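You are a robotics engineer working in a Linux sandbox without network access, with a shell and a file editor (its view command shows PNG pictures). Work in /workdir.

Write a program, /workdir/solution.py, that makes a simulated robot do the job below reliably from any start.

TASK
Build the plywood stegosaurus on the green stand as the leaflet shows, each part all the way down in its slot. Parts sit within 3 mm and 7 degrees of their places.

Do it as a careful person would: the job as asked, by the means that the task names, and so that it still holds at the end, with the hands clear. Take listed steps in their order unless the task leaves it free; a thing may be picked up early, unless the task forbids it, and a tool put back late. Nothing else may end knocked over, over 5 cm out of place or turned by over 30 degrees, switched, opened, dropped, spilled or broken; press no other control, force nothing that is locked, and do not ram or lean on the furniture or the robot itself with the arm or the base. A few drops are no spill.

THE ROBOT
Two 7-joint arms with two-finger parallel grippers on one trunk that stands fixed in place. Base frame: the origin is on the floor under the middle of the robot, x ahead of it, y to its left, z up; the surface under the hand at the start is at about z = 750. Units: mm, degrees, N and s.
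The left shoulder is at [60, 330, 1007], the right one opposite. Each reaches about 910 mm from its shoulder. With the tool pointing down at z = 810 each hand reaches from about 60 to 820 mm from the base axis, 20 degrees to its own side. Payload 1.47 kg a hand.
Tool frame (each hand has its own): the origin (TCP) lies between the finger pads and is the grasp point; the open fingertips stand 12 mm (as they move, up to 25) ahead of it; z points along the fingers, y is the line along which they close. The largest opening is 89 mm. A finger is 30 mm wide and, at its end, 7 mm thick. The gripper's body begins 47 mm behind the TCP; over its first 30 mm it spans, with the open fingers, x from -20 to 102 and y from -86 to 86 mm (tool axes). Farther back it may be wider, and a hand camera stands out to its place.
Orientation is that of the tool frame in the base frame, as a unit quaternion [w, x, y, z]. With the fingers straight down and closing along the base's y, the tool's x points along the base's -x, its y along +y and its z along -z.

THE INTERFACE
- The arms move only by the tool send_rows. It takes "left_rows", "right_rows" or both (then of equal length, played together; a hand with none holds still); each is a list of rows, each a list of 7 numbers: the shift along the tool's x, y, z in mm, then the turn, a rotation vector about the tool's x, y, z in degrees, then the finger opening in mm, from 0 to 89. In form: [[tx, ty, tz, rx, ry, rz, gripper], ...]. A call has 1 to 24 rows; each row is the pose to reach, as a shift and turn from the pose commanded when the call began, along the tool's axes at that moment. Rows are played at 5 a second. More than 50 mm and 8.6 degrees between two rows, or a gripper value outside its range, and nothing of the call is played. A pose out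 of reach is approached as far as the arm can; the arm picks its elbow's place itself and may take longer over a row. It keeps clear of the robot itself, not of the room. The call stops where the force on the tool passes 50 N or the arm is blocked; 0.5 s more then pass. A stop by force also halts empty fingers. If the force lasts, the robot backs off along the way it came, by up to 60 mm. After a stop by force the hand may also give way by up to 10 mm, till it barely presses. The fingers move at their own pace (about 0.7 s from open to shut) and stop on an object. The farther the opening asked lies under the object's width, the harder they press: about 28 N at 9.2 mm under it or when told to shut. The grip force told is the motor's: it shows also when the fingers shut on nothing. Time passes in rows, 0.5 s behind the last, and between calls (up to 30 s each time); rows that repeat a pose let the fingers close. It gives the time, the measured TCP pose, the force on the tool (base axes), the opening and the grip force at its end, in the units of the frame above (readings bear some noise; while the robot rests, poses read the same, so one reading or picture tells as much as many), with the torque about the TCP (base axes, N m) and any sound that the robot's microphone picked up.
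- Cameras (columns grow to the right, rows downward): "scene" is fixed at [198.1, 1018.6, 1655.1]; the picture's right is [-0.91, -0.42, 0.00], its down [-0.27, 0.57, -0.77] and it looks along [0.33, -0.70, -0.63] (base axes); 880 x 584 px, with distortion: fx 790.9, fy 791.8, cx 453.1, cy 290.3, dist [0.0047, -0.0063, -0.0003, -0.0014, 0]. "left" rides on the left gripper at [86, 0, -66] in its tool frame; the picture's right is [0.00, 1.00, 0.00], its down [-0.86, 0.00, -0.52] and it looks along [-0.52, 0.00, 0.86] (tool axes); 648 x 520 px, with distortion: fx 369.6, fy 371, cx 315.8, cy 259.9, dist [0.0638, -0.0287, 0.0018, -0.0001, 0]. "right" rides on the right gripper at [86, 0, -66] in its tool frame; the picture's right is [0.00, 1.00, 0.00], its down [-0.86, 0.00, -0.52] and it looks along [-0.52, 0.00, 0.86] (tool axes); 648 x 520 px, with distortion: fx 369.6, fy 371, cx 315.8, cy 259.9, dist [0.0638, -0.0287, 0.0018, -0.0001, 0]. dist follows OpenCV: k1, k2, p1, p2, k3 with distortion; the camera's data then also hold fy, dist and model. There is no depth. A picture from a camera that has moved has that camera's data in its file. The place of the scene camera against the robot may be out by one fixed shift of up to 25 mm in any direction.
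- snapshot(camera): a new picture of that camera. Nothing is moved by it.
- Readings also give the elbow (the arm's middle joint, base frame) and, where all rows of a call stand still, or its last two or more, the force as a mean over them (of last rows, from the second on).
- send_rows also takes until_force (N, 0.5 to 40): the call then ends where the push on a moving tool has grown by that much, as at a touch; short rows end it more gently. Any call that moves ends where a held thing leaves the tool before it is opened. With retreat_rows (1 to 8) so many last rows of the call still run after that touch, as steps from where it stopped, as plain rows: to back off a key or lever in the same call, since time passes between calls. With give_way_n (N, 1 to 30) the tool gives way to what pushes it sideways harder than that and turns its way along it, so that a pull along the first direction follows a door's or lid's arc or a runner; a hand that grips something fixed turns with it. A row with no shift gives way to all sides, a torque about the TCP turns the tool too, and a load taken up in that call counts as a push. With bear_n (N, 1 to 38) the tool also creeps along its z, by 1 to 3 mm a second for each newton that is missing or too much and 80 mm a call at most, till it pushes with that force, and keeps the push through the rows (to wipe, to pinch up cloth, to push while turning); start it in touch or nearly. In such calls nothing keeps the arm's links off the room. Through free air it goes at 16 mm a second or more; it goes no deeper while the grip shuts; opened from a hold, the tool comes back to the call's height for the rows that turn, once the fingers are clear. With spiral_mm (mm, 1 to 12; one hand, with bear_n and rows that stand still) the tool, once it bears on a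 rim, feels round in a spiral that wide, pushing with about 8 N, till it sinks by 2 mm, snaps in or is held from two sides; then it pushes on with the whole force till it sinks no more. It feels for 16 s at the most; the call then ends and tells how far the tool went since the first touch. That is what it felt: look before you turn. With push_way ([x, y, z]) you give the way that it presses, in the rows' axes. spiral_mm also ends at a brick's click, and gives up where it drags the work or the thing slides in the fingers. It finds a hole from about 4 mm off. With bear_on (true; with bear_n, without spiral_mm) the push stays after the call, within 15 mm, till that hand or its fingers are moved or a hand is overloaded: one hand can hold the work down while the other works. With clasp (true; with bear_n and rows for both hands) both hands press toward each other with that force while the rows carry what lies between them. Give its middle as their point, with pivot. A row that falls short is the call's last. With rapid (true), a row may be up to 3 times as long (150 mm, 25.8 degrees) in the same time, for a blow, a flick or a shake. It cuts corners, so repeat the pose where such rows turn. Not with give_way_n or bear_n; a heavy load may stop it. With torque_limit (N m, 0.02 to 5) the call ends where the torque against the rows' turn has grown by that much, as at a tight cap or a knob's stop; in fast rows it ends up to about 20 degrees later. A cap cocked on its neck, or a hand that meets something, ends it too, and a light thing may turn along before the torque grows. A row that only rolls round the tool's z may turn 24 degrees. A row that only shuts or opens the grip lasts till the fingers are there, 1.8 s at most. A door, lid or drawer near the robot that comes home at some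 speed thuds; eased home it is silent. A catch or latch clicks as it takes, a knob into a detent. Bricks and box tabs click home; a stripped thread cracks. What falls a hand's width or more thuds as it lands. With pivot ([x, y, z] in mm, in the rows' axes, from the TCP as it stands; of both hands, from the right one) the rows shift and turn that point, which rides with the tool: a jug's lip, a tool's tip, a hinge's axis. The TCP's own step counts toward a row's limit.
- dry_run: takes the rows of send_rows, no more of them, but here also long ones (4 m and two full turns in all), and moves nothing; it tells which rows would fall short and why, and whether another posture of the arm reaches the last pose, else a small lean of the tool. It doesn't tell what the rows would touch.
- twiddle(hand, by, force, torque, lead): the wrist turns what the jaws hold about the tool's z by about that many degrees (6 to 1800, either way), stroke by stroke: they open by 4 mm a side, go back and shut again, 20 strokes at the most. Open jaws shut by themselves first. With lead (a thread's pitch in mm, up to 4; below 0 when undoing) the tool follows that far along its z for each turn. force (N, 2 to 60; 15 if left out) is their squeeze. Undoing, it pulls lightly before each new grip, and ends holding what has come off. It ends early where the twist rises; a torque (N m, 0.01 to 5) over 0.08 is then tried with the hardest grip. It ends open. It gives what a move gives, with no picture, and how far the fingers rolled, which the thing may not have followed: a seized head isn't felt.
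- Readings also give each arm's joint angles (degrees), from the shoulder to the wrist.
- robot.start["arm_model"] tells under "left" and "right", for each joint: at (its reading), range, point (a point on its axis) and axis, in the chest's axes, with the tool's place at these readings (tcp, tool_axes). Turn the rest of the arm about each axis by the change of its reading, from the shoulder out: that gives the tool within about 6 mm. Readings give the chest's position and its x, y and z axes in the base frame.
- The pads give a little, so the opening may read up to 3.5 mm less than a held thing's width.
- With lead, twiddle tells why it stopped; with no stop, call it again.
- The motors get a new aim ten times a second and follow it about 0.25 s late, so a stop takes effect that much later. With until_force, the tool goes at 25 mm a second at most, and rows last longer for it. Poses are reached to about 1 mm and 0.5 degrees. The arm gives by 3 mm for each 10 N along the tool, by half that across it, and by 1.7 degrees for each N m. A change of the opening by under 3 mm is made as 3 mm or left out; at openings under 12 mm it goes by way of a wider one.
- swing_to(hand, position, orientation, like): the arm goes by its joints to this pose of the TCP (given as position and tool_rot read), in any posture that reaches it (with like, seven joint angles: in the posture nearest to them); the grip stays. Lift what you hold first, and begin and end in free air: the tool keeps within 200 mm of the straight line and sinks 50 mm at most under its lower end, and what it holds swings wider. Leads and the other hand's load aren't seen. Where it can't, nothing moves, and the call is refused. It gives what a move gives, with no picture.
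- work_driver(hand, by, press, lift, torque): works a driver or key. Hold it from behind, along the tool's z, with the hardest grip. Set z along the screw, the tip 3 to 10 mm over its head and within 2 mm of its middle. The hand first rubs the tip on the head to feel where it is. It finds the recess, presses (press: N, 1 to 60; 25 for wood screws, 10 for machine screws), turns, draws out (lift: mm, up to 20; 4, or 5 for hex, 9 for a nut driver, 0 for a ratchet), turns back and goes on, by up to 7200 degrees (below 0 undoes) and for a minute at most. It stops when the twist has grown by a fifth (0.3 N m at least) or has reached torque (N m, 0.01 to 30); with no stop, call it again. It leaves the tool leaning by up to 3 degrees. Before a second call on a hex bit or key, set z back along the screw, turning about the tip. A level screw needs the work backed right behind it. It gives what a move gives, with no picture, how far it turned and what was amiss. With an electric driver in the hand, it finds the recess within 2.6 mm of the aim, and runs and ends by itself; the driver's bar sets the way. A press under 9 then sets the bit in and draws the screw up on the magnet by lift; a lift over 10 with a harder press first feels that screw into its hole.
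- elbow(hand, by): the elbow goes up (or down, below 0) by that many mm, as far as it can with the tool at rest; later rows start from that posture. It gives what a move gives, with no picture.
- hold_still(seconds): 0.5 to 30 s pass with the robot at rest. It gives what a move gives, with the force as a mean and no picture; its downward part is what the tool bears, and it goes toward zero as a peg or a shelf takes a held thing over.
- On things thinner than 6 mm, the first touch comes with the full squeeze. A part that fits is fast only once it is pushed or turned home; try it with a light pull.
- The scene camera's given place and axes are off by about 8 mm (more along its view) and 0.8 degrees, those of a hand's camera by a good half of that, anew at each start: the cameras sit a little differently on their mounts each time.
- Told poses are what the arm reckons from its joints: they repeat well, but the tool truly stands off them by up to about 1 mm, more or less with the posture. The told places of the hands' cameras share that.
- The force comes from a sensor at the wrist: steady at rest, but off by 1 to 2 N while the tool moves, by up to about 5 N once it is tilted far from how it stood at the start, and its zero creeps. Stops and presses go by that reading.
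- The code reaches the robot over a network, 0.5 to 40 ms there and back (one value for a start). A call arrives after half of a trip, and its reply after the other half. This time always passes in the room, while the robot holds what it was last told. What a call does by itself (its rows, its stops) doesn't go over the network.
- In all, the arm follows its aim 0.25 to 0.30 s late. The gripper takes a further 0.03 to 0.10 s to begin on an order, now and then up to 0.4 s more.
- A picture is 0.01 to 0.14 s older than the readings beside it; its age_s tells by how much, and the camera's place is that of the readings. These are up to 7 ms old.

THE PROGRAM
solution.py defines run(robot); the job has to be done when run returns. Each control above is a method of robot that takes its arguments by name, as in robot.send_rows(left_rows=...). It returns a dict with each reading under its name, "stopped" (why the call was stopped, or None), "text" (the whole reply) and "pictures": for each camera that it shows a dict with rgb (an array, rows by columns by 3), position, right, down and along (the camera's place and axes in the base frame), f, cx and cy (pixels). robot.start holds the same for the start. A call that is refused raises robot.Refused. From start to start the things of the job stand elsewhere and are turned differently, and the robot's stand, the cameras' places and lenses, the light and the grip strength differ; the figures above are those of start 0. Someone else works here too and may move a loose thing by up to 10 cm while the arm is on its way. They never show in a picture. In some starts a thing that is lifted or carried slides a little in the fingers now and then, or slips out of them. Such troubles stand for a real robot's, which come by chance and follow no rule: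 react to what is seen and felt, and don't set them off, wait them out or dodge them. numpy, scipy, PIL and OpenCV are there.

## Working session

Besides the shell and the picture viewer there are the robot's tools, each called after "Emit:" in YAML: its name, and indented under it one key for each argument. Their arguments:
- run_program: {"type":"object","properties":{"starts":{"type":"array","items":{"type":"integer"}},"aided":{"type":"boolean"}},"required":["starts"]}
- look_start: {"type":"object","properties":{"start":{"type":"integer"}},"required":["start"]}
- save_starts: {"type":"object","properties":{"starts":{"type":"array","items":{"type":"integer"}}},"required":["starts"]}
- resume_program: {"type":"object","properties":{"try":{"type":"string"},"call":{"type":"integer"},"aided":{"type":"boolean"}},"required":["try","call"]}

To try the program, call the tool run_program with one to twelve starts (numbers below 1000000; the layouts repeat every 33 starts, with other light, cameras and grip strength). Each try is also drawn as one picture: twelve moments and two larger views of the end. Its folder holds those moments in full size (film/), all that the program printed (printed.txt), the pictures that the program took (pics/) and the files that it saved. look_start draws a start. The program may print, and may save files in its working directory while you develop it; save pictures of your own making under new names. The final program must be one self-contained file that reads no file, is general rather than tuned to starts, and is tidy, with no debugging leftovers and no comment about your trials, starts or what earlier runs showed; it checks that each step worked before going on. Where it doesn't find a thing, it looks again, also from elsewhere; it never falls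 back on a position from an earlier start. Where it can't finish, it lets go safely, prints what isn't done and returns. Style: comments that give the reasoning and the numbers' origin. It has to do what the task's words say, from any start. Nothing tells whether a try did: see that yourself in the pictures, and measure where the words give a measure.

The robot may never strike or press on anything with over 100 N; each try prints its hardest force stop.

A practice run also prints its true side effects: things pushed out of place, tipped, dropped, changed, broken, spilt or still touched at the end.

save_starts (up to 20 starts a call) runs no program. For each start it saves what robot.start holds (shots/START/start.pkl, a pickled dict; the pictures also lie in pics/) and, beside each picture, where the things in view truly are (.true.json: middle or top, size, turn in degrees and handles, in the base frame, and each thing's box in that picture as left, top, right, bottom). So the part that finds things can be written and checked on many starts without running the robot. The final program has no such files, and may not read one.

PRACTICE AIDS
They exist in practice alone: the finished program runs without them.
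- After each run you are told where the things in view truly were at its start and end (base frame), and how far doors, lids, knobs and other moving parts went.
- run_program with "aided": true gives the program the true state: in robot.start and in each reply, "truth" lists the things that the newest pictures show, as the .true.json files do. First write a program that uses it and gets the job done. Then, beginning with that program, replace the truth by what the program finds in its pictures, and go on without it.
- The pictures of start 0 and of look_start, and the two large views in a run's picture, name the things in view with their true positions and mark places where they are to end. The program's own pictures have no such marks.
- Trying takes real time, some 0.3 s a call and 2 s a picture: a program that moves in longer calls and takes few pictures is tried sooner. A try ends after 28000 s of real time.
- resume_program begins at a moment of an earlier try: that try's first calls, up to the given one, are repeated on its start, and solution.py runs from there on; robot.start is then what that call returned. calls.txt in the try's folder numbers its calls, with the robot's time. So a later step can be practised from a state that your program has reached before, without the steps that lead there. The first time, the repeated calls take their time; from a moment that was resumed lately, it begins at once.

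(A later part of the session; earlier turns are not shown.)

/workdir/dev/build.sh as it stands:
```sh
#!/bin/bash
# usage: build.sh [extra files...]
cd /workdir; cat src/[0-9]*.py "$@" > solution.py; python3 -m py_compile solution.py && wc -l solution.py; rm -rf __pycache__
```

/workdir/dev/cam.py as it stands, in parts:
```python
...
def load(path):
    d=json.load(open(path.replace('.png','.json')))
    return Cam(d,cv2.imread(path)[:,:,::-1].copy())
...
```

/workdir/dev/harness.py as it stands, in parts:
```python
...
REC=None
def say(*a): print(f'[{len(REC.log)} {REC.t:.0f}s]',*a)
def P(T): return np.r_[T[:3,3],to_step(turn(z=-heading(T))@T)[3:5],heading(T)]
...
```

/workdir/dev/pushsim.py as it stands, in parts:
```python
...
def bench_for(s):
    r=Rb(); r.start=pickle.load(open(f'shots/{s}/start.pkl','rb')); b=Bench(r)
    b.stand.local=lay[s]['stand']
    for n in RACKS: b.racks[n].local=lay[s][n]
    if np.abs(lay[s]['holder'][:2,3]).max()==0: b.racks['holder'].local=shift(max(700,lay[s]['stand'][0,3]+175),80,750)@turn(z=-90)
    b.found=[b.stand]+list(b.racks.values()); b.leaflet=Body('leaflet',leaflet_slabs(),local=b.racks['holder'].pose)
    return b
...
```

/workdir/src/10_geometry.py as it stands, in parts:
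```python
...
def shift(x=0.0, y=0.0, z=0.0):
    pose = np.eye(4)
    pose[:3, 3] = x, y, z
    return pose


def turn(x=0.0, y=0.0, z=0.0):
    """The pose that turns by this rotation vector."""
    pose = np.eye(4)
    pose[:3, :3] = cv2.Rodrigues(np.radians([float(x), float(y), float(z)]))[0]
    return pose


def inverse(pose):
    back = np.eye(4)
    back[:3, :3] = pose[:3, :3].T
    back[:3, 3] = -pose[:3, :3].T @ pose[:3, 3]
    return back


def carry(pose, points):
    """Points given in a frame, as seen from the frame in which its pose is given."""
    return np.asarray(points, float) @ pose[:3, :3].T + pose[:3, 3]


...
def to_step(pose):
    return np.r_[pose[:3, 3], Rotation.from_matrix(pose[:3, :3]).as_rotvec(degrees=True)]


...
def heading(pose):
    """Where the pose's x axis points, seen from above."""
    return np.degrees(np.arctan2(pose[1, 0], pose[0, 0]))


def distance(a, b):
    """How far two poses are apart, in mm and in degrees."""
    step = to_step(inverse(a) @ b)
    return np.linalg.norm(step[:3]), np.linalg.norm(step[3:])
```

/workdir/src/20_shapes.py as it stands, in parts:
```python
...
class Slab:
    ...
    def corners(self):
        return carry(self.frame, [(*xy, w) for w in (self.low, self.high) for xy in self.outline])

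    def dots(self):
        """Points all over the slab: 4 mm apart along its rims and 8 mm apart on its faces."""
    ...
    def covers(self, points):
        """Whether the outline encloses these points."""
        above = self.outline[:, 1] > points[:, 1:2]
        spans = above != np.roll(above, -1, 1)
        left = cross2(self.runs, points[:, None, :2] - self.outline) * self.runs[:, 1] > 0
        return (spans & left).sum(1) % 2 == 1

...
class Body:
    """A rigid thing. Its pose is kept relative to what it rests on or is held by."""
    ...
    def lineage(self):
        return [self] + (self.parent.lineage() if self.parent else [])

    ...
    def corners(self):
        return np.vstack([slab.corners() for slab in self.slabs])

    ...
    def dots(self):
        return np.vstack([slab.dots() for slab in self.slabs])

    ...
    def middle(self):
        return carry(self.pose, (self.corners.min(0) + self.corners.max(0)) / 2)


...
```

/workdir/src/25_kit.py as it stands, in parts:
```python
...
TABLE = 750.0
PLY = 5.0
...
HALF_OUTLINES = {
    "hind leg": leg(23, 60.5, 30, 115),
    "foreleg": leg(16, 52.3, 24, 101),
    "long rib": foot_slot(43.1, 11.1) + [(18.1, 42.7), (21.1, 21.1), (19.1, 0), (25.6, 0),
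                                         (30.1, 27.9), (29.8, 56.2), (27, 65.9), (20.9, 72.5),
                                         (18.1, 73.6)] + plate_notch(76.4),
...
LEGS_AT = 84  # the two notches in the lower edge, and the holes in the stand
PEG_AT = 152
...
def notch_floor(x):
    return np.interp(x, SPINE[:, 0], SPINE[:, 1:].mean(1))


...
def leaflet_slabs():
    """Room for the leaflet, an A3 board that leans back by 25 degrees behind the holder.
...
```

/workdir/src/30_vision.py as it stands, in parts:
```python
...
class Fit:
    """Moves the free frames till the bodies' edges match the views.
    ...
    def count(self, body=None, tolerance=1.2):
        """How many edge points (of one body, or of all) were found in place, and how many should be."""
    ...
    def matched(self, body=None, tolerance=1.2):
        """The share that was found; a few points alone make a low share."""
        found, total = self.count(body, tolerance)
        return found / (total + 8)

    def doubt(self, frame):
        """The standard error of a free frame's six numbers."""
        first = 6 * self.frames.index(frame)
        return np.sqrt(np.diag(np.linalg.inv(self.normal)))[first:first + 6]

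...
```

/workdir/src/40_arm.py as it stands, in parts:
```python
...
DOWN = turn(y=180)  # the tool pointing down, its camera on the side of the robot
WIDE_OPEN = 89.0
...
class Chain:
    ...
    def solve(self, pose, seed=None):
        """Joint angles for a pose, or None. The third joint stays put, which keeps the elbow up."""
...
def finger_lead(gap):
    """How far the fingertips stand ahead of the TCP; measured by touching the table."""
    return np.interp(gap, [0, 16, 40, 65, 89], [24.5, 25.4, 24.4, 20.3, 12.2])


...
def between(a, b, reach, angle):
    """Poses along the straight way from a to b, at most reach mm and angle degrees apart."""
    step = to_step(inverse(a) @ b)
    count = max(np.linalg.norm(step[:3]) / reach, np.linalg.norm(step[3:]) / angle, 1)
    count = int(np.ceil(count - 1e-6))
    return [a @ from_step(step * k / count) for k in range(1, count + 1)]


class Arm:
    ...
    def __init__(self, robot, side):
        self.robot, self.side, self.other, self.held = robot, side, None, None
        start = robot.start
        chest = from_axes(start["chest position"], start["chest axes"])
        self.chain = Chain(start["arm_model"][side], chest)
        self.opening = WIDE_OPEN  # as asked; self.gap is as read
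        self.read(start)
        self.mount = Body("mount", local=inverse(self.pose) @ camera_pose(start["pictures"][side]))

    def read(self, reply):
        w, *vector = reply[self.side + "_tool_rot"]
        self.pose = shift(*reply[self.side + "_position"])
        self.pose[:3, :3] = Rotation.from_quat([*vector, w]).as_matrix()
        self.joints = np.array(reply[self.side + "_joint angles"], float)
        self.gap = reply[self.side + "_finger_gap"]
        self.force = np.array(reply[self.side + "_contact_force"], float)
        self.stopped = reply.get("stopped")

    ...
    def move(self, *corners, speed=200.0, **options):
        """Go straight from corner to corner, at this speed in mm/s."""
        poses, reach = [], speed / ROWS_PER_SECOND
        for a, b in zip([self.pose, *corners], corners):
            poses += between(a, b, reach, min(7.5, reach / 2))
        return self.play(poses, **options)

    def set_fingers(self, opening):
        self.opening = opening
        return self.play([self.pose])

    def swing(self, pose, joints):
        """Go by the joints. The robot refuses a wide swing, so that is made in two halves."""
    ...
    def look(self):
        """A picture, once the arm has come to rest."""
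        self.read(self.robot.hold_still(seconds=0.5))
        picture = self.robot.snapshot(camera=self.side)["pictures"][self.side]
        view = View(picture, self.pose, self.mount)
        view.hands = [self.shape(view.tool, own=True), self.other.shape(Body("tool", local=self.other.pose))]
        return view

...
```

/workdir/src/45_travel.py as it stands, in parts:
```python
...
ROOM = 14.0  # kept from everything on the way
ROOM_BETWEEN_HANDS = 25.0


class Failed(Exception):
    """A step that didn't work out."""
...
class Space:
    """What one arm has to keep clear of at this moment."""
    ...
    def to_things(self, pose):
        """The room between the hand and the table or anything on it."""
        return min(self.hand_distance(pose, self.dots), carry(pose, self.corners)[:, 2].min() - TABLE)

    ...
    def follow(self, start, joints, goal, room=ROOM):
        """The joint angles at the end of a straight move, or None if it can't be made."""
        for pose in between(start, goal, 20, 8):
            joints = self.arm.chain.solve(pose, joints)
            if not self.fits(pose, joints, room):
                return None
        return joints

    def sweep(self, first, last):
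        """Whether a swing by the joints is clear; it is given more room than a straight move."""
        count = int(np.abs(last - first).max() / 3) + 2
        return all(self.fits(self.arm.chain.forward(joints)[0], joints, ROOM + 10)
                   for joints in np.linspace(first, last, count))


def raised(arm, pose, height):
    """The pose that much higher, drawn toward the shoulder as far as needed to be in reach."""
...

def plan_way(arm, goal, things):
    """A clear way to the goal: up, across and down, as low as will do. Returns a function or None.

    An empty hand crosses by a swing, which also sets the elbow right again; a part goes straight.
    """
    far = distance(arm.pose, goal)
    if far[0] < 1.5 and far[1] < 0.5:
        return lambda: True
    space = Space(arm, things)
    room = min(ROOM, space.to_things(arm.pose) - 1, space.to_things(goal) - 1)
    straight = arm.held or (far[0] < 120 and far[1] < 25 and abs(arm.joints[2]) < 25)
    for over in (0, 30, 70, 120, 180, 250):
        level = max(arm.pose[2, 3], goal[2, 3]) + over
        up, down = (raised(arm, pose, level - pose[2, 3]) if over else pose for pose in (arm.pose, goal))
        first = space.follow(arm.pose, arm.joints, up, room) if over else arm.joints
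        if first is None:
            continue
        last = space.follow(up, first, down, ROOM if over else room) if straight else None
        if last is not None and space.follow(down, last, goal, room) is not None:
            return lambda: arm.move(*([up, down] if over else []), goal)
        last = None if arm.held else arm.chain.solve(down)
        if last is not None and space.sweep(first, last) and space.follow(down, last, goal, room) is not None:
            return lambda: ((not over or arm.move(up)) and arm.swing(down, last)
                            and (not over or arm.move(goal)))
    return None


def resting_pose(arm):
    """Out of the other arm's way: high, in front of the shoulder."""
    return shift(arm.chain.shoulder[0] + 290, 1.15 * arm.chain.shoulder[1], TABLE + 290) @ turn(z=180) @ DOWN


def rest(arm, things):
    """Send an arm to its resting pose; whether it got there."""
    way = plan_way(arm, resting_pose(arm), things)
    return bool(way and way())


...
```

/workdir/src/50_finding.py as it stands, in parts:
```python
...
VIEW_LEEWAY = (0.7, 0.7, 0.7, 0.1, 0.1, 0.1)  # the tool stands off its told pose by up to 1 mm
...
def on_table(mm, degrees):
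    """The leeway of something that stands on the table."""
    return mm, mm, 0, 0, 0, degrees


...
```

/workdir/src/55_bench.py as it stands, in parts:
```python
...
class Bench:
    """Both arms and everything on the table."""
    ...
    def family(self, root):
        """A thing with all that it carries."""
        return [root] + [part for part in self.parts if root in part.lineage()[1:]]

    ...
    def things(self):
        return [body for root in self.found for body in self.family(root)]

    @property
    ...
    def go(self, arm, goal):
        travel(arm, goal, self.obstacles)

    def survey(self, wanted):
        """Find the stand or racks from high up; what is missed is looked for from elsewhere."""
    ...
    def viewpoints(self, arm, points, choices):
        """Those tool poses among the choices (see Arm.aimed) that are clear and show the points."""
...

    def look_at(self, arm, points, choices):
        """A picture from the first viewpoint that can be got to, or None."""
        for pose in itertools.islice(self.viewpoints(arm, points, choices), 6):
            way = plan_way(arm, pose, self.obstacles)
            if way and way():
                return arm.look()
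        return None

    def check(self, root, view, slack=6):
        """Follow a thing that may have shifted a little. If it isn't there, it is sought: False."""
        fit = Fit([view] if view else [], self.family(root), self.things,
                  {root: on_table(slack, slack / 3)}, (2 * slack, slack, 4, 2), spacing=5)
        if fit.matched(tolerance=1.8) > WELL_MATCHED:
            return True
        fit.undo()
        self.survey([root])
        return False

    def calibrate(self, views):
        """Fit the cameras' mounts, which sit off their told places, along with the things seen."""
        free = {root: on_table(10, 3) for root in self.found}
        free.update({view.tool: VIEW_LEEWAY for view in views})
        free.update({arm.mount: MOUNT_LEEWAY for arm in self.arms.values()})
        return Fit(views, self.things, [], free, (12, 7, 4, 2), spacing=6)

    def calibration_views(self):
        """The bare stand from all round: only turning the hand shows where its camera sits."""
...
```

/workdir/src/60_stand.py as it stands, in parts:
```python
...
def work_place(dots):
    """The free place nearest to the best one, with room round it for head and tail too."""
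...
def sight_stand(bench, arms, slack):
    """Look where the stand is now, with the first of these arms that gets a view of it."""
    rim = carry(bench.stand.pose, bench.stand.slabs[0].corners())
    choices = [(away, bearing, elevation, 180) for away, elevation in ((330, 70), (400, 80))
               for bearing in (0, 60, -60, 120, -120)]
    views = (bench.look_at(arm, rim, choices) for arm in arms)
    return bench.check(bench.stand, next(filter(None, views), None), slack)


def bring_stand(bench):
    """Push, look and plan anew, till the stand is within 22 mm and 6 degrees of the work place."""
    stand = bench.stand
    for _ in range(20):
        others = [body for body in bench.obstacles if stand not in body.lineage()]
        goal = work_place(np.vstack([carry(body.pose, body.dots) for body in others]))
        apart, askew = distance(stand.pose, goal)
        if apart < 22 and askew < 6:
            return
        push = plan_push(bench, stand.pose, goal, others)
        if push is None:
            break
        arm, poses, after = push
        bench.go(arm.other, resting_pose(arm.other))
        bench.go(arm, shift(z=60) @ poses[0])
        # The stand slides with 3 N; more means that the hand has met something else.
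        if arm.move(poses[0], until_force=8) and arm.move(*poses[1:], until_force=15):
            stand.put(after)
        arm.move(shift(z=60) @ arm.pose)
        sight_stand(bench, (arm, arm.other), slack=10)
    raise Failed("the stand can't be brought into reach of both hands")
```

```bash
cd /workdir && python3 - <<'EOF'
s=open('src/45_travel.py').read()
a=s.index('def plan_way'); b=s.index('def resting_pose')
s=s[:a]+'''def plan_way(arm, goal, things):
    """A clear way to the goal, as a function that goes there, or None.

    All but short ways lead up, across and down: over everything, even if it has been shifted.
    An empty hand crosses by a swing, which also sets the elbow right again; a part goes straight.
    """
    apart, askew = distance(arm.pose, goal)
    if apart < 0.3 and askew < 0.1:
        return lambda: True
    space = Space(arm, things)
    room = min(ROOM, space.to_things(arm.pose) - 1.5, space.to_things(goal) - 1.5)
    if apart < 130 and askew < 25 and space.follow(arm.pose, arm.joints, goal, room) is not None:
        return lambda: arm.move(goal)
    for extra in (0, 40, 100, 180):
        rises = [max(CROSSING - carry(pose, space.corners)[:, 2].min(), 0) + extra for pose in (arm.pose, goal)]
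        up, down = raised(arm, arm.pose, rises[0]), raised(arm, goal, rises[1])
        first = space.follow(arm.pose, arm.joints, up, room) if rises[0] else arm.joints
        if first is None:
            continue
        last = space.follow(up, first, down) if arm.held else arm.chain.solve(down)
        if last is None or space.follow(down, last, goal, room) is None:
            continue
        if arm.held:
            return lambda: arm.move(up, down, goal)
        if space.sweep(first, last):
            return lambda: ((not rises[0] or arm.move(up)) and arm.swing(down, last)
                            and (not rises[1] or arm.move(goal)))
    return None


'''+s[b:]
s=s.replace('''ROOM_BETWEEN_HANDS = 25.0
''','''ROOM_BETWEEN_HANDS = 25.0
CROSSING = TABLE + 195  # the finished model is 170 high
''')
open('src/45_travel.py','w').write(s)

s=open('src/55_bench.py').read()
a=s.index('    def look_at'); b=s.index('    def check')
s=s[:a]+'''    def look_at(self, arm, points, choices):
        """A picture from the first viewpoint that can be got to, or None."""
        for crowded in (True, False):
            for pose in itertools.islice(self.viewpoints(arm, points, choices), 6):
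                way = plan_way(arm, pose, self.obstacles)
                if way and way():
                    return arm.look()
            if not crowded or arm.other.held or not rest(arm.other, self.obstacles):
                return None

'''+s[b:]
open('src/55_bench.py','w').write(s)

s=open('src/60_stand.py').read()
s=s.replace("rim = carry(bench.stand.pose, bench.stand.slabs[0].corners())\n    choices","rim = carry(bench.stand.pose, [(x, y, 20) for x, y in bench.stand.slabs[0].outline])\n    choices")
s=s.replace('''        if arm.move(poses[0], until_force=8) and arm.move(*poses[1:], until_force=15):
            stand.put(after)
        arm.move(shift(z=60) @ arm.pose)
''','''        if arm.move(poses[0], until_force=8) and arm.move(*poses[1:-1], until_force=15):
            stand.put(after)
            arm.move(poses[-1])
        arm.move(shift(z=60) @ arm.pose)
''')
open('src/60_stand.py','w').write(s)
EOF
cat > src/65_grasping.py <<'EOF'


# ----------------------------------------------------------------------------------------------
# Choosing a grip that suits both the place where a part is taken and the one where it goes
# ----------------------------------------------------------------------------------------------

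PAD_LEAD = float(finger_lead(PLY))
# The fingers open by this much more than a part's thickness: to come down round it, and to let go.
WAY_IN, WAY_OUT = 15.0, 9.0


def thickness(part):
    return np.ptp(part.corners[:, 1])


def pad_spots(part, tilt):
    """Where the fingertips may go on a part, as poses of the tool in its frame, best first.

    What counts is the area under the pads, and that they are near the middle. The spots beside the
    middle are for ribs and rings, whose tops end up only 3 to 7 mm above the backbone's.
    """
    slab, spots = part.slabs[0], []
    pad = np.mgrid[-14:15:2, 0:1, -29:0:2].reshape(3, -1).T
    for x, depth in itertools.product((0, 20.5, -20.5, 23, -23, 26, -26), range(8, 33, 2)):
        top = slab.outline[np.abs(slab.outline[:, 0]) < 40, 1].max()
        tips = shift(x, 0, top - depth) @ turn(y=tilt) @ DOWN
        area = 4 * slab.covers(carry(tips, pad)[:, [0, 2]]).sum()
        if area > 90:
            spots.append((min(area, 350) - 3 * abs(x) - depth, tips @ shift(z=-PAD_LEAD)))
    return [tool for _, tool in sorted(spots, key=lambda spot: -spot[0])]


def leaned(arm, part, lean):
    """The part's pose if it leans by so many degrees toward the arm, about its foot."""
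    toward = np.sign(carry(inverse(part.pose), arm.chain.shoulder)[1])
    return part.pose @ turn(x=-toward * lean)


def joints_along(arm, poses):
    """The joint angles after going straight through these poses, or None if that can't be done."""
    joints = arm.chain.solve(poses[0])
    for a, b in zip(poses, poses[1:]):
        for pose in between(a, b, 100, 25):
            joints = None if joints is None else arm.chain.solve(pose, joints)
    return joints


def plan_grip(bench, arm, part, seat):
    """The tool's pose in the part's frame, the part's lean, and whether it is turned end for end.

    The upright hand reaches 715 mm. Farther off it tilts in the part's plane, which the part
    doesn't notice, and only if that won't do does it make the part lean.
    """
    others = [body for body in bench.obstacles if body is not part]
    at_rack = Space(arm, others, thickness(part) + WAY_IN, other=False)
    at_seat = Space(arm, others, thickness(part) + WAY_OUT, other=False)
    halves = (0, 180) if part.name in HALF_OUTLINES else (0,)
    slants = sorted(itertools.product((0, 2, 4, 6, 8, 10), (0, 10, -10, 20, -20, 30, -30, 40, -40)),
                    key=lambda slant: 12 * slant[0] + abs(slant[1]))
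    spots = functools.cache(lambda tilt: pad_spots(part, tilt))
    for room, (lean, tilt), camera, half in itertools.product((2.5, 1.0), slants, (0, 180), halves):
        taken, put = leaned(arm, part, lean), seat @ turn(z=half)
        for grip in (spot @ turn(z=camera) for spot in spots(tilt)):
            if at_seat.to_things(put @ grip) > room and at_rack.to_things(taken @ grip) > room:
                lifted = taken @ shift(z=35) @ grip
                way = [taken @ grip, lifted, raised(arm, lifted, 120), put @ shift(z=120) @ grip, put @ grip]
                if joints_along(arm, way) is not None:
                    return grip, lean, half
                break
    return None
EOF
cat >> src/25_kit.py <<'EOF'

LEG_FOOT = 9.0  # the height of the holes' floors
SPINE_BASE = LEG_FOOT + 101 - notch_floor(-LEGS_AT)  # the hind leg's notch ends 101 above its foot


def slot_ceiling(kind):
    return HALF_OUTLINES[kind][0][1]


def leaflet_steps():
    """The build in the leaflet's order: each part, the step that it goes on, and its seat there."""
    steps = [("hind leg", None, shift(-LEGS_AT, 0, LEG_FOOT) @ turn(z=90)),
             ("foreleg", None, shift(LEGS_AT, 0, LEG_FOOT) @ turn(z=90)),
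             ("backbone", None, shift(z=SPINE_BASE))]
    for kind, places in (("long rib", [0]), ("plain rib", [28, -28]), ("short rib", [56, -56]),
                         ("wide ring", [114, -116]), ("narrow ring", [-144]), ("spikes", [-172, -198])):
        steps += [(kind, 2, shift(x, 0, notch_floor(x) - slot_ceiling(kind)) @ turn(z=90)) for x in places]
    for kind, rib in (("large plate", 3), ("small plate", 6), ("small plate", 7)):
        floor = HALF_OUTLINES[steps[rib][0]][-1][1] - 13
        steps += [(kind, rib, shift(x, 0, floor - slot_ceiling(kind)) @ turn(z=90)) for x in (14, -14)]
    return steps + [("skull", 2, shift(PEG_AT, 0, 17.5))]
EOF
cat > /tmp/t.py <<'EOF'
sys_argv=None
exec(open('/workdir/dev/pushsim.py').read().split("if __name__")[0])
for s in map(int,sys.argv[1:]):
    b=bench_for(s); others=[t for t in b.obstacles if t is not b.stand]
    b.stand.local=work_place(np.vstack([carry(t.pose,t.dots) for t in others])); built=[]; out=[]; t0=time.time()
    for kind,on,seat in leaflet_steps()[:-1]:
        sup=b.stand if on is None else built[on]
        part=[p for p in b.parts if p.name==kind and p not in built][0]
        arm=b.arms['right' if 'plate' in kind else 'left']
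        r=plan_grip(b,arm,part,sup.pose@seat)
        if r is None: out.append(kind+':NONE')
        else:
            g,lean,half=r; tips=carry(g,(0,0,PAD_LEAD)); tilt=np.degrees(np.arctan2(-g[0,2],-g[2,2]))
            out.append(f"{kind[:2]}{kind.split()[-1][:2]}({tips[0]:.0f},{tips[2]:.0f},t{tilt:.0f}"+(f",L{lean}" if lean else '')+')')
        part.parent,part.local=sup,seat; built.append(part)
    print(s,' '.join(out),'%.0fs'%(time.time()-t0))
EOF
cp /tmp/t.py dev/gripsim.py; python3 dev/gripsim.py 0 1 18 28 29 6
```

```text
0 hile(0,99,t-10) fofo(0,85,t-10) baba(0,54,t-30) lori(-20,52,t-10) plri(-26,49,t-0) plri(20,45,t-0) shri(20,32,t-0) shri(20,32,t-0) wiri(20,15,t-0) wiri(20,11,t-0) nari(20,13,t-0) spsp(20,17,t-0) spsp(0,23,t-0) lapl(0,34,t-0) lapl(0,34,t-0) smpl(0,28,t-0) smpl(0,28,t-0) smpl(0,28,t-0) smpl(0,28,t-0) 4s
1 hile(0,99,t-0) fofo(0,85,t-0) baba(0,52,t-0) lori(20,54,t-0) plri(-20,41,t-10) plri(20,45,t-0) shri(20,32,t-0) shri(20,32,t-0) wiri(20,15,t-0) wiri(20,11,t-0) nari(20,13,t-0) spsp(20,17,t-0) spsp(0,23,t-0) lapl(0,34,t-0) lapl(0,34,t-0) smpl(0,28,t-0) smpl(0,28,t-0) smpl(0,28,t-0) smpl(0,28,t-0) 6s
18 hile(0,101,t-20) fofo(0,85,t-20) baba(0,54,t-20,L6) lori(-20,52,t-10) plri(-20,41,t-10) plri(-20,41,t-10) shri(20,32,t-0) shri(20,32,t-0) wiri(20,15,t-0) wiri(20,11,t-0) nari(20,13,t-0) spsp(20,17,t-0) spsp(0,23,t-0) lapl(0,34,t-0) lapl(0,34,t-0) smpl(0,28,t-0) smpl(0,28,t-0) smpl(0,28,t-0) smpl(0,28,t-0) 9s
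28 hile(0,99,t-10) fofo(0,85,t-10) baba(0,52,t-10,L8) lori(-20,52,t-10) plri(-20,41,t-10) plri(20,45,t-0) shri(20,32,t-0) shri(20,32,t-0) wiri(20,15,t-0) wiri(20,11,t-0) nari(20,13,t-0) spsp(20,17,t-0) spsp(0,23,t-0) lapl(0,34,t20) lapl(0,34,t-0) smpl(0,28,t10) smpl(0,28,t-0) smpl(0,28,t-0) smpl(0,28,t-0) 5s
29 hile(0,99,t-10) fofo(0,85,t-10) baba(0,54,t-30,L4) lori(-20,52,t-10) plri(-20,45,t-0) plri(20,45,t-0) shri(20,32,t-0) shri(20,32,t-0) wiri(20,15,t-0) wiri(20,11,t-0) nari(20,13,t-0) spsp(20,17,t-0) spsp(0,23,t-0) lapl(0,34,t-0) lapl(0,34,t-0) smpl(0,28,t-0) smpl(0,28,t-0) smpl(0,28,t-0) smpl(0,28,t-0) 4s
6 hile(0,99,t-10) fofo(0,85,t-0) baba(0,54,t-30,L6) lori(-20,52,t-10) plri(20,45,t-0) plri(20,45,t-0) shri(20,32,t-0) shri(20,32,t-0) wiri(20,15,t-0) wiri(20,11,t-0) nari(20,13,t-0) spsp(20,17,t-0) spsp(0,23,t-0) lapl(0,34,t-0) lapl(0,34,t-0) smpl(0,28,t-0) smpl(0,28,t-0) smpl(0,28,t-0) smpl(0,28,t-0) 4s
```

```bash
cd /workdir && python3 - <<'EOF'
s=open('src/65_grasping.py').read()
s=s.replace("min(area, 350) - 3 * abs(x) - depth","min(area, 550) - 8 * abs(x) - 2 * depth")
open('src/65_grasping.py','w').write(s)
s=open('src/40_arm.py').read()
s=s.replace('''        self.opening = WIDE_OPEN  # as asked; self.gap is as read
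''','''        self.tool = Body("tool")  # what a held part rides on
        self.opening = WIDE_OPEN  # as asked; self.gap is as read
''')
s=s.replace('''        self.joints = np.array(reply[''','''        self.tool.local = self.pose
        self.joints = np.array(reply[''')
open('src/40_arm.py','w').write(s)
s=open('src/55_bench.py').read()
s=s.replace('''        return [body for root in self.found for body in self.family(root)]
''','''        return ([body for root in self.found for body in self.family(root)]
                + [arm.held for arm in self.arms.values() if arm.held])
''')
open('src/55_bench.py','w').write(s)
EOF
cat > src/70_building.py <<'EOF'


# ----------------------------------------------------------------------------------------------
# Taking a part and setting it in
# ----------------------------------------------------------------------------------------------

# How far a part may be off (mm along, degrees about its x, y and z) ...
IN_RACK = (3, 0.3, 0.1, 2, 0.1, 0.5)  # in a groove
IN_HAND = (3, 0.5, 3, 0.4, 3, 0.4)  # between the pads
IN_SLOT = (0.5, 0.5, 0.5, 1, 1, 1)  # in the model, since it was last seen
JUST_SET = (1, 1, 4, 2, 3, 2)  # in the model, when it is first seen there


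def face_on(arm, pose, aways, elevations, slants):
    """Choices of view onto the face of an upright part, from the arm's own side first."""
    toward = np.sign(carry(inverse(pose), arm.chain.shoulder)[1])
    choices = [(abs(slant) / 20 + 2 * (side < 0) + high + far,
                (away, heading(pose) + 90 * toward * side + slant, elevation, 180))
               for far, away in enumerate(aways) for high, elevation in enumerate(elevations)
               for side in (1, -1) for size in slants for slant in {size, -size}]
    return [choice for _, choice in sorted(choices)]


def take(bench, arm, part, seat):
    """Pick a part from where it stands, with a grip that suits its seat. True once it is held."""
    root = part.lineage()[-1]
    arm.set_fingers(WIDE_OPEN)
    upper = part.dots[part.dots[:, 2] > 0.4 * part.corners[:, 2].max()][::5]
    view = bench.look_at(arm, carry(part.pose, upper), face_on(arm, part.pose, (230, 290), (48, 58, 68), (0, 25, 50)))
    if not bench.check(root, view):
        return False
    fit = Fit([view], bench.family(root), bench.things, {root: on_table(1, 0.3), part: IN_RACK})
    if fit.matched(part) < 0.4:
        raise Failed(f"the {part.name} isn't where it should be")
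    plan = plan_grip(bench, arm, part, seat)
    if plan is None:
        raise Failed(f"there is no way to grip the {part.name}")
    grip, lean, half = plan

    # A last look from just above: nothing may have been shifted while the hand was on its way.
    goal = leaned(arm, part, lean) @ grip
    rise = part.corners[:, 2].max() - carry(grip, (0, 0, PAD_LEAD))[2] + 20
    bench.go(arm, leaned(arm, part, lean) @ shift(z=rise) @ grip)
    if not bench.check(root, arm.look(), slack=3):
        return False
    taken = leaned(arm, part, lean)
    arm.set_fingers(thickness(part) + WAY_IN)
    if not arm.move(taken @ shift(z=rise - 15) @ grip, taken @ grip, until_force=5):
        arm.move(taken @ shift(z=rise) @ grip)
        return False
    arm.set_fingers(0)
    if abs(arm.gap - thickness(part)) > 3:
        arm.set_fingers(thickness(part) + WAY_IN)
        arm.move(taken @ shift(z=rise) @ grip)
        return False
    arm.held = part
    part.parent, part.local = arm.tool, inverse(grip) @ turn(z=-half)
    arm.move(taken @ shift(z=15) @ grip, speed=40)
    return True


def watch(bench, arm, seat, part):
    """The other hand's view of a seat, onto the face of the part that goes there."""
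    lower = part.dots[np.abs(part.dots[:, 0]) < 25] if part.name == "backbone" else part.dots
    lower = lower[lower[:, 2] < np.median(lower[:, 2])][::3]
    aways = (330, 380) if part.name == "backbone" else (250, 290, 340)
    return bench.look_at(arm.other, carry(seat @ shift(z=25), lower),
                         face_on(arm.other, seat, aways, (30, 40, 50), (20, 40, 60)))


def fit_model(bench, views, part, leeway, support):
    """Fit a part along with the model, whose loose joints may have given a little."""
    free = {body: IN_SLOT for body in support.lineage()[:-1]}
    if part.name == "backbone":
        free.update({leg: IN_SLOT for leg in bench.family(bench.stand)[1:]})
    free.update({view.tool: VIEW_LEEWAY for view in views})
    free.update({bench.stand: on_table(2, 0.5), part: leeway})
    bodies = [body for body in bench.family(bench.stand) if body is not part] + [part]
    return Fit(views, bodies, bench.things, free, (10, 6, 3, 2))


def set_in(bench, arm, part, support, seat):
    """Bring the held part over its seat, line it up by sight and lower it."""
    engaged = {"hind leg": 11, "foreleg": 11, "backbone": 29, "skull": 15}.get(part.name, 27)
    model = np.vstack([carry(body.pose, body.corners) for body in bench.family(bench.stand)])
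    clear = max(model[:, 2].max() + 15 - (support.pose @ seat)[2, 3], engaged + 15)
    error = np.eye(4)

    def over(height):
        return error @ support.pose @ seat @ shift(z=height) @ inverse(part.local)

    bench.go(arm, over(clear))
    view = watch(bench, arm, support.pose @ seat, part)
    fit_model(bench, [view], part, IN_HAND, support)
    arm.move(over(clear))
    for _ in range(3):
        arm.move(over(engaged + 4), speed=100)
        views = [watch(bench, arm, support.pose @ seat, part), arm.look()]
        part.parent = views[1].tool
        fit_model(bench, views, part, IN_HAND, support)
        part.parent = arm.tool
        error = views[1].told @ inverse(views[1].tool.local)
        if distance(arm.pose, over(engaged + 4))[0] < 2.5:
            break
    arm.move(over(engaged + 3), speed=40)
    lower(bench, arm, over)
    part.put(inverse(error) @ part.pose, support)
    arm.held = None
    arm.set_fingers(thickness(part) + WAY_OUT)
    arm.move(shift(z=45) @ arm.pose, speed=80)
    views = [watch(bench, arm, support.pose @ seat, part), arm.look()]
    fit_model(bench, views, part, JUST_SET, support)
EOF
cat > dev/e5.py <<'EOF'


def lower(bench,arm,over):
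    say('  start',to_step(inverse(over(0))@arm.pose),arm.force)
    for h in (12,6,2,0,-2):
        ok=arm.move(over(h),speed=15,until_force=4); arm.read(REC.hold_still(seconds=0.5)) if ok else None
        say('  lower',h,ok,to_step(inverse(over(0))@arm.pose)[:3],arm.force)
        if not ok: break

_F=Fit.__init__
def _f(s,views,bodies,scene,free,*a,**k):
    _F(s,views,bodies,scene,free,*a,**k)
    if LOUD:
        for fr,old in zip(s.frames,s.before):
            if fr.slabs and fr in bodies: say('    fit',len(views),fr.name,to_step(inverse(old)@fr.local),'m %.2f n%d'%(s.matched(fr),s.count(fr)[1]),s.doubt(fr))
Fit.__init__=_f
LOUD=False
def main(robot):
    global LOUD
    b=Bench(robot)
    b.calibrate(b.survey([b.stand,*b.racks.values()]))
    b.leaflet=Body('leaflet',leaflet_slabs(),local=b.racks['holder'].pose)
    bring_stand(b)
    b.calibrate(b.calibration_views()); LOUD=True
    built=[]
    for kind,on,seat in leaflet_steps()[:5]:
        sup=b.stand if on is None else built[on]
        part=[p for p in b.parts if p.name==kind and p not in built][0]
        arm=b.arms['right' if 'plate' in kind else 'left']
        say('STEP',kind)
        if not take(b,arm,part,sup.pose@seat): raise Failed('take')
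        set_in(b,arm,part,sup,seat); built.append(part)
        say('DONE',kind,to_step(inverse(seat)@part.local),P(part.pose))
EOF
dev/build.sh dev/harness.py dev/e5.py
```

```text
1536 solution.py
```

Emit:
run_program:
  starts: [0]

```text
start 0: the program ran to its end; ended at 338 s after 239 calls; force stops 0; side effects: none; picture: runs/016_start0/film.png
truly, at the start (base frame, mm): model stand middle [561.0, 109.0, 760.0], turned -54.0 degrees; hind leg frame middle [769.0, 478.0, 815.0], turned -3.0 degrees; foreleg frame middle [765.0, 398.0, 808.0], turned -3.0 degrees; short rib middle [579.0, 368.0, 787.0], turned -3.0 degrees; small back plate middle [588.0, -224.0, 779.0], turned -98.0 degrees; small back plate middle [627.0, -310.0, 779.0], turned -98.0 degrees; plain rib middle [678.0, 483.0, 790.0], turned -3.0 degrees; long rib middle [767.0, 438.0, 796.0], turned -3.0 degrees; large back plate middle [577.0, -304.0, 784.0], turned -98.0 degrees; large back plate middle [687.0, -238.0, 784.0], turned -98.0 degrees; plain rib middle [762.0, 358.0, 790.0], turned -3.0 degrees; short rib middle [675.0, 443.0, 787.0], turned -3.0 degrees; small back plate middle [638.0, -231.0, 779.0], turned -98.0 degrees; small back plate middle [676.0, -317.0, 779.0], turned -98.0 degrees; wide bone ring middle [581.0, 408.0, 777.0], turned -3.0 degrees; wide bone ring middle [671.0, 363.0, 777.0], turned -3.0 degrees
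truly, at the end (base frame, mm): model stand middle [454.0, 27.0, 760.0], turned -92.0 degrees; hind leg frame middle [457.0, 111.0, 817.0], turned 177.0 degrees; foreleg frame middle [450.0, -57.0, 810.0], turned -3.0 degrees; short rib middle [579.0, 368.0, 787.0], turned -3.0 degrees; small back plate middle [588.0, -224.0, 779.0], turned -98.0 degrees; small back plate middle [627.0, -310.0, 779.0], turned -98.0 degrees; plain rib middle [678.0, 483.0, 790.0], turned -3.0 degrees; long rib middle [743.0, 486.0, 770.0], turned 6.0 degrees; large back plate middle [577.0, -304.0, 784.0], turned -98.0 degrees; large back plate middle [687.0, -238.0, 784.0], turned -98.0 degrees; plain rib middle [762.0, 357.0, 790.0], turned -3.0 degrees; short rib middle [675.0, 443.0, 787.0], turned -3.0 degrees; small back plate middle [638.0, -231.0, 779.0], turned -98.0 degrees; small back plate middle [676.0, -317.0, 779.0], turned -98.0 degrees; wide bone ring middle [581.0, 408.0, 777.0], turned -3.0 degrees; wide bone ring middle [670.0, 363.0, 777.0], turned -3.0 degrees
06 292s]     fit 2 foreleg [-0.17  0.07  0.07 -0.03 -0.03 -0.17] m 0.89 n87 [0.28 0.37 0.39 0.35 0.27 0.66]
[206 292s]     fit 2 hind leg [-0.05 -0.03 -0.28 -0.14  0.27  0.03] m 0.92 n219 [0.35 0.36 0.2  0.21 0.22 0.17]
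[206 292s]     fit 2 stand [ 0.38 -0.52 -0.   -0.    0.    0.06] m 0.94 n463 [0.59 0.54 0.   0.   0.   0.1 ]
[206 292s]     fit 2 backbone [ 0.83  0.11 -0.01 -0.38 -0.04 -0.15] m 0.91 n296 [0.22 0.32 0.17 0.24 0.12 0.09]
[207 293s]   start [-16.81   0.38 -27.81   0.39   0.33   0.25] [-0.1 -0.2 -0.6]
[209 296s]   lower 12 True [-5.5   0.47 -9.63] [-0.5  0.  -0.6]
[211 298s]   lower 6 True [-3.42 -0.34 -5.41] [-0.1  0.1 -0.5]
[213 300s]   lower 2 True [-0.28  0.51 -1.68] [-0.5  0.  -0.8]
[215 302s]   lower 0 True [-0.5  -0.17 -1.21] [ 0.  -0.2  1.3]
[216 303s]   lower -2 False [-0.53  0.03 -1.07] [-0.1  0.2  0.4]
[223 308s]     fit 2 foreleg [-0.17  0.03 -0.04 -0.03 -0.04  0.02] m 0.83 n112 [0.26 0.37 0.27 0.32 0.27 0.61]
[223 308s]     fit 2 hind leg [-0.03 -0.03  0.08 -0.11 -0.11 -0.02] m 0.89 n90 [0.43 0.38 0.36 0.24 0.43 0.4 ]
[223 308s]     fit 2 backbone [ 0.14 -0.24 -0.02 -0.28 -0.06  0.18] m 0.85 n337 [0.27 0.31 0.22 0.3  0.11 0.08]
[223 308s]     fit 2 stand [ 0.09 -0.   -0.   -0.    0.    0.05] m 0.95 n493 [0.59 0.54 0.   0.   0.   0.1 ]
[223 308s] DONE backbone [-0.03 -0.48  1.15 -0.47  0.02  0.02] [453.11  27.2  816.15  -0.47   0.02 -92.43]
[223 308s] STEP long rib
[229 318s]     fit 1 bone rack [ 0.38 -0.29  0.   -0.   -0.    0.05] m 0.91 n508 [0.06 0.03 0.   0.   0.   0.03]
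[229 318s]     fit 1 bone rack [-0.01 -0.   -0.   -0.   -0.   -0.  ] m 0.90 n645 [0.05 0.03 0.   0.   0.   0.03]
[229 318s]     fit 1 long rib [ 0.17  0.03  0.   -0.12 -0.01  0.  ] m 0.87 n96 [0.16 0.26 0.1  0.27 0.1  0.34]
[234 330s]     fit 1 bone rack [-0.27 -0.16  0.   -0.   -0.   -0.05] m 0.90 n661 [0.07 0.04 0.   0.   0.   0.03]
Traceback (most recent call last):
  File "solution.py", line 1499, in run
    try: main(REC)
         ~~~~^^^^^
  File "solution.py", line 1535, in main
    set_in(b,arm,part,sup,seat); built.append(part)
    ~~~~~~^^^^^^^^^^^^^^^^^^^^^
  File "solution.py", line 1454, in set_in
    bench.go(arm, over(clear))
    ~~~~~~~~^^^^^^^^^^^^^^^^^^
  File "solution.py", line 1091, in go
    travel(arm, goal, self.obstacles)
    ~~~~~~^^^^^^^^^^^^^^^^^^^^^^^^^^^
  File "solution.py", line 972, in travel
    raise Failed(f"the {arm.side} hand was stopped on its way")
<run_path>.Failed: the left hand was stopped on its way
real 387 cpu 24
```

```bash
cd /workdir && grep -v "stand \[\|bone rack\|holder" runs/016*/printed.txt | head -64 | cut -c1-150; python3 - <<'EOF'
import pickle,numpy as np
st,log=pickle.load(open('/workdir/runs/016_start0/rec.pkl','rb'))
for i in range(233,len(log)):
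    n,k,o=log[i]; print(i+1,n,len(k.get('left_rows',[])),o['t'],o['left_position'],o['left_finger_gap'],o['left_gripper_force'],o['left_contact_force'],o['stopped'])
print(log[-1][2]['text'][-300:])
EOF
```

```text
[92 137s] STEP hind leg
[96 144s]     fit 1 hind leg [ 0.25 -0.03  0.01 -0.28  0.   -0.13] m 0.90 n102 [0.2  0.26 0.1  0.16 0.09 0.33]
[110 173s]     fit 1 hind leg [-1.11  0.06  0.68  0.05  0.24  0.  ] m 0.89 n73 [0.76 0.46 0.47 0.37 0.37 0.36]
[117 178s]     fit 2 hind leg [ 0.66 -0.19 -0.39 -0.08 -0.11 -0.02] m 0.89 n154 [0.31 0.22 0.21 0.11 0.26 0.32]
[118 179s]   start [ -2.44  -0.64 -14.26   0.13  -0.04   0.29] [-0.8  0.3  0.2]
[120 181s]   lower 12 True [ -1.55   0.05 -11.06] [-0.5  0.4  0.1]
[122 183s]   lower 6 True [-1.19  0.56 -6.76] [-0.2  0.1  0.3]
[124 185s]   lower 2 True [ 0.04 -0.35 -1.8 ] [-1.  -0.1  1.2]
[126 186s]   lower 0 True [-0.13  0.06 -1.67] [-0.3  0.4  4.1]
[127 187s]   lower -2 False [-0.22  0.06 -1.65] [-0.6  0.4  0.8]
[134 193s]     fit 2 hind leg [ 0.05  0.14 -0.07  0.11 -0.09  0.09] m 0.89 n176 [0.33 0.34 0.27 0.18 0.26 0.26]
[134 193s] DONE hind leg [-0.21  0.02  1.61  0.07  0.07 -0.21] [457.1  111.19 760.61   0.07   0.07  -2.72]
[134 193s] STEP foreleg
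[140 200s]     fit 1 foreleg [ 0.25  0.02  0.01 -0.17 -0.   -0.17] m 0.87 n96 [0.18 0.26 0.1  0.2  0.09 0.39]
[156 228s]     fit 1 foreleg [-0.23  0.    1.11 -0.01  0.24  0.02] m 0.88 n100 [0.73 0.47 0.37 0.39 0.38 0.37]
[163 234s]     fit 2 foreleg [-0.35  0.09 -0.52  0.12 -0.09 -0.  ] m 0.82 n100 [0.4  0.26 0.4  0.2  0.34 0.36]
[164 235s]   start [  2.05   0.29 -13.12  -0.07   0.15  -0.09] [-0.2  0.1 -0.2]
[166 237s]   lower 12 True [  2.65   0.05 -12.  ] [-0.5  0.4 -0.1]
[168 239s]   lower 6 True [ 0.81 -0.02 -6.84] [-0.3 -0.1  0.2]
[170 241s]   lower 2 True [-0.09 -0.14 -1.31] [ 0.1 -0.1  0. ]
[171 242s]   lower 0 False [ 0.89  0.12 -1.04] [-1.   0.3  0.2]
[178 247s]     fit 2 foreleg [-0.17  0.08  0.13  0.14  0.17  0.13] m 0.87 n142 [0.34 0.49 0.33 0.3  0.23 0.37]
[178 247s] DONE foreleg [ 0.8  -0.36  1.32 -0.03  0.01 -0.14] [450.62 -56.66 760.32  -0.03   0.01  -2.65]
[178 247s] STEP backbone
[186 261s]     fit 1 backbone [-0.03 -0.17  0.09 -0.32  0.03  0.07] m 0.94 n447 [0.19 0.16 0.09 0.18 0.07 0.1 ]
[199 287s]     fit 1 foreleg [-0.03  0.05 -0.03  0.05 -0.13 -0.22] m 0.69 n27 [0.49 0.42 0.47 0.33 0.72 0.7 ]
[199 287s]     fit 1 hind leg [-0.13  0.1  -0.06  0.17 -0.13 -0.1 ] m 0.85 n93 [0.44 0.39 0.46 0.38 0.58 0.39]
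[199 287s]     fit 1 backbone [-1.11 -0.32  0.4   0.09  0.32  0.07] m 0.87 n134 [0.73 0.44 0.44 0.37 0.16 0.23]
[206 292s]     fit 2 foreleg [-0.17  0.07  0.07 -0.03 -0.03 -0.17] m 0.89 n87 [0.28 0.37 0.39 0.35 0.27 0.66]
[206 292s]     fit 2 hind leg [-0.05 -0.03 -0.28 -0.14  0.27  0.03] m 0.92 n219 [0.35 0.36 0.2  0.21 0.22 0.17]
[206 292s]     fit 2 backbone [ 0.83  0.11 -0.01 -0.38 -0.04 -0.15] m 0.91 n296 [0.22 0.32 0.17 0.24 0.12 0.09]
[207 293s]   start [-16.81   0.38 -27.81   0.39   0.33   0.25] [-0.1 -0.2 -0.6]
[209 296s]   lower 12 True [-5.5   0.47 -9.63] [-0.5  0.  -0.6]
[211 298s]   lower 6 True [-3.42 -0.34 -5.41] [-0.1  0.1 -0.5]
[213 300s]   lower 2 True [-0.28  0.51 -1.68] [-0.5  0.  -0.8]
[215 302s]   lower 0 True [-0.5  -0.17 -1.21] [ 0.  -0.2  1.3]
[216 303s]   lower -2 False [-0.53  0.03 -1.07] [-0.1  0.2  0.4]
[223 308s]     fit 2 foreleg [-0.17  0.03 -0.04 -0.03 -0.04  0.02] m 0.83 n112 [0.26 0.37 0.27 0.32 0.27 0.61]
[223 308s]     fit 2 hind leg [-0.03 -0.03  0.08 -0.11 -0.11 -0.02] m 0.89 n90 [0.43 0.38 0.36 0.24 0.43 0.4 ]
[223 308s]     fit 2 backbone [ 0.14 -0.24 -0.02 -0.28 -0.06  0.18] m 0.85 n337 [0.27 0.31 0.22 0.3  0.11 0.08]
[223 308s] DONE backbone [-0.03 -0.48  1.15 -0.47  0.02  0.02] [453.11  27.2  816.15  -0.47   0.02 -92.43]
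[223 308s] STEP long rib
[229 318s]     fit 1 long rib [ 0.17  0.03  0.   -0.12 -0.01  0.  ] m 0.87 n96 [0.16 0.26 0.1  0.27 0.1  0.34]
Traceback (most recent call last):
  File "solution.py", line 1499, in run
    try: main(REC)
         ~~~~^^^^^
  File "solution.py", line 1535, in main
    set_in(b,arm,part,sup,seat); built.append(part)
    ~~~~~~^^^^^^^^^^^^^^^^^^^^^
  File "solution.py", line 1454, in set_in
    bench.go(arm, over(clear))
    ~~~~~~~~^^^^^^^^^^^^^^^^^^
  File "solution.py", line 1091, in go
    travel(arm, goal, self.obstacles)
    ~~~~~~^^^^^^^^^^^^^^^^^^^^^^^^^^^
  File "solution.py", line 972, in travel
    raise Failed(f"the {arm.side} hand was stopped on its way")
<run_path>.Failed: the left hand was stopped on its way
real 387 cpu 24Traceback (most recent call last):
  File "<stdin>", line 4, in <module>
KeyError: 't'
```

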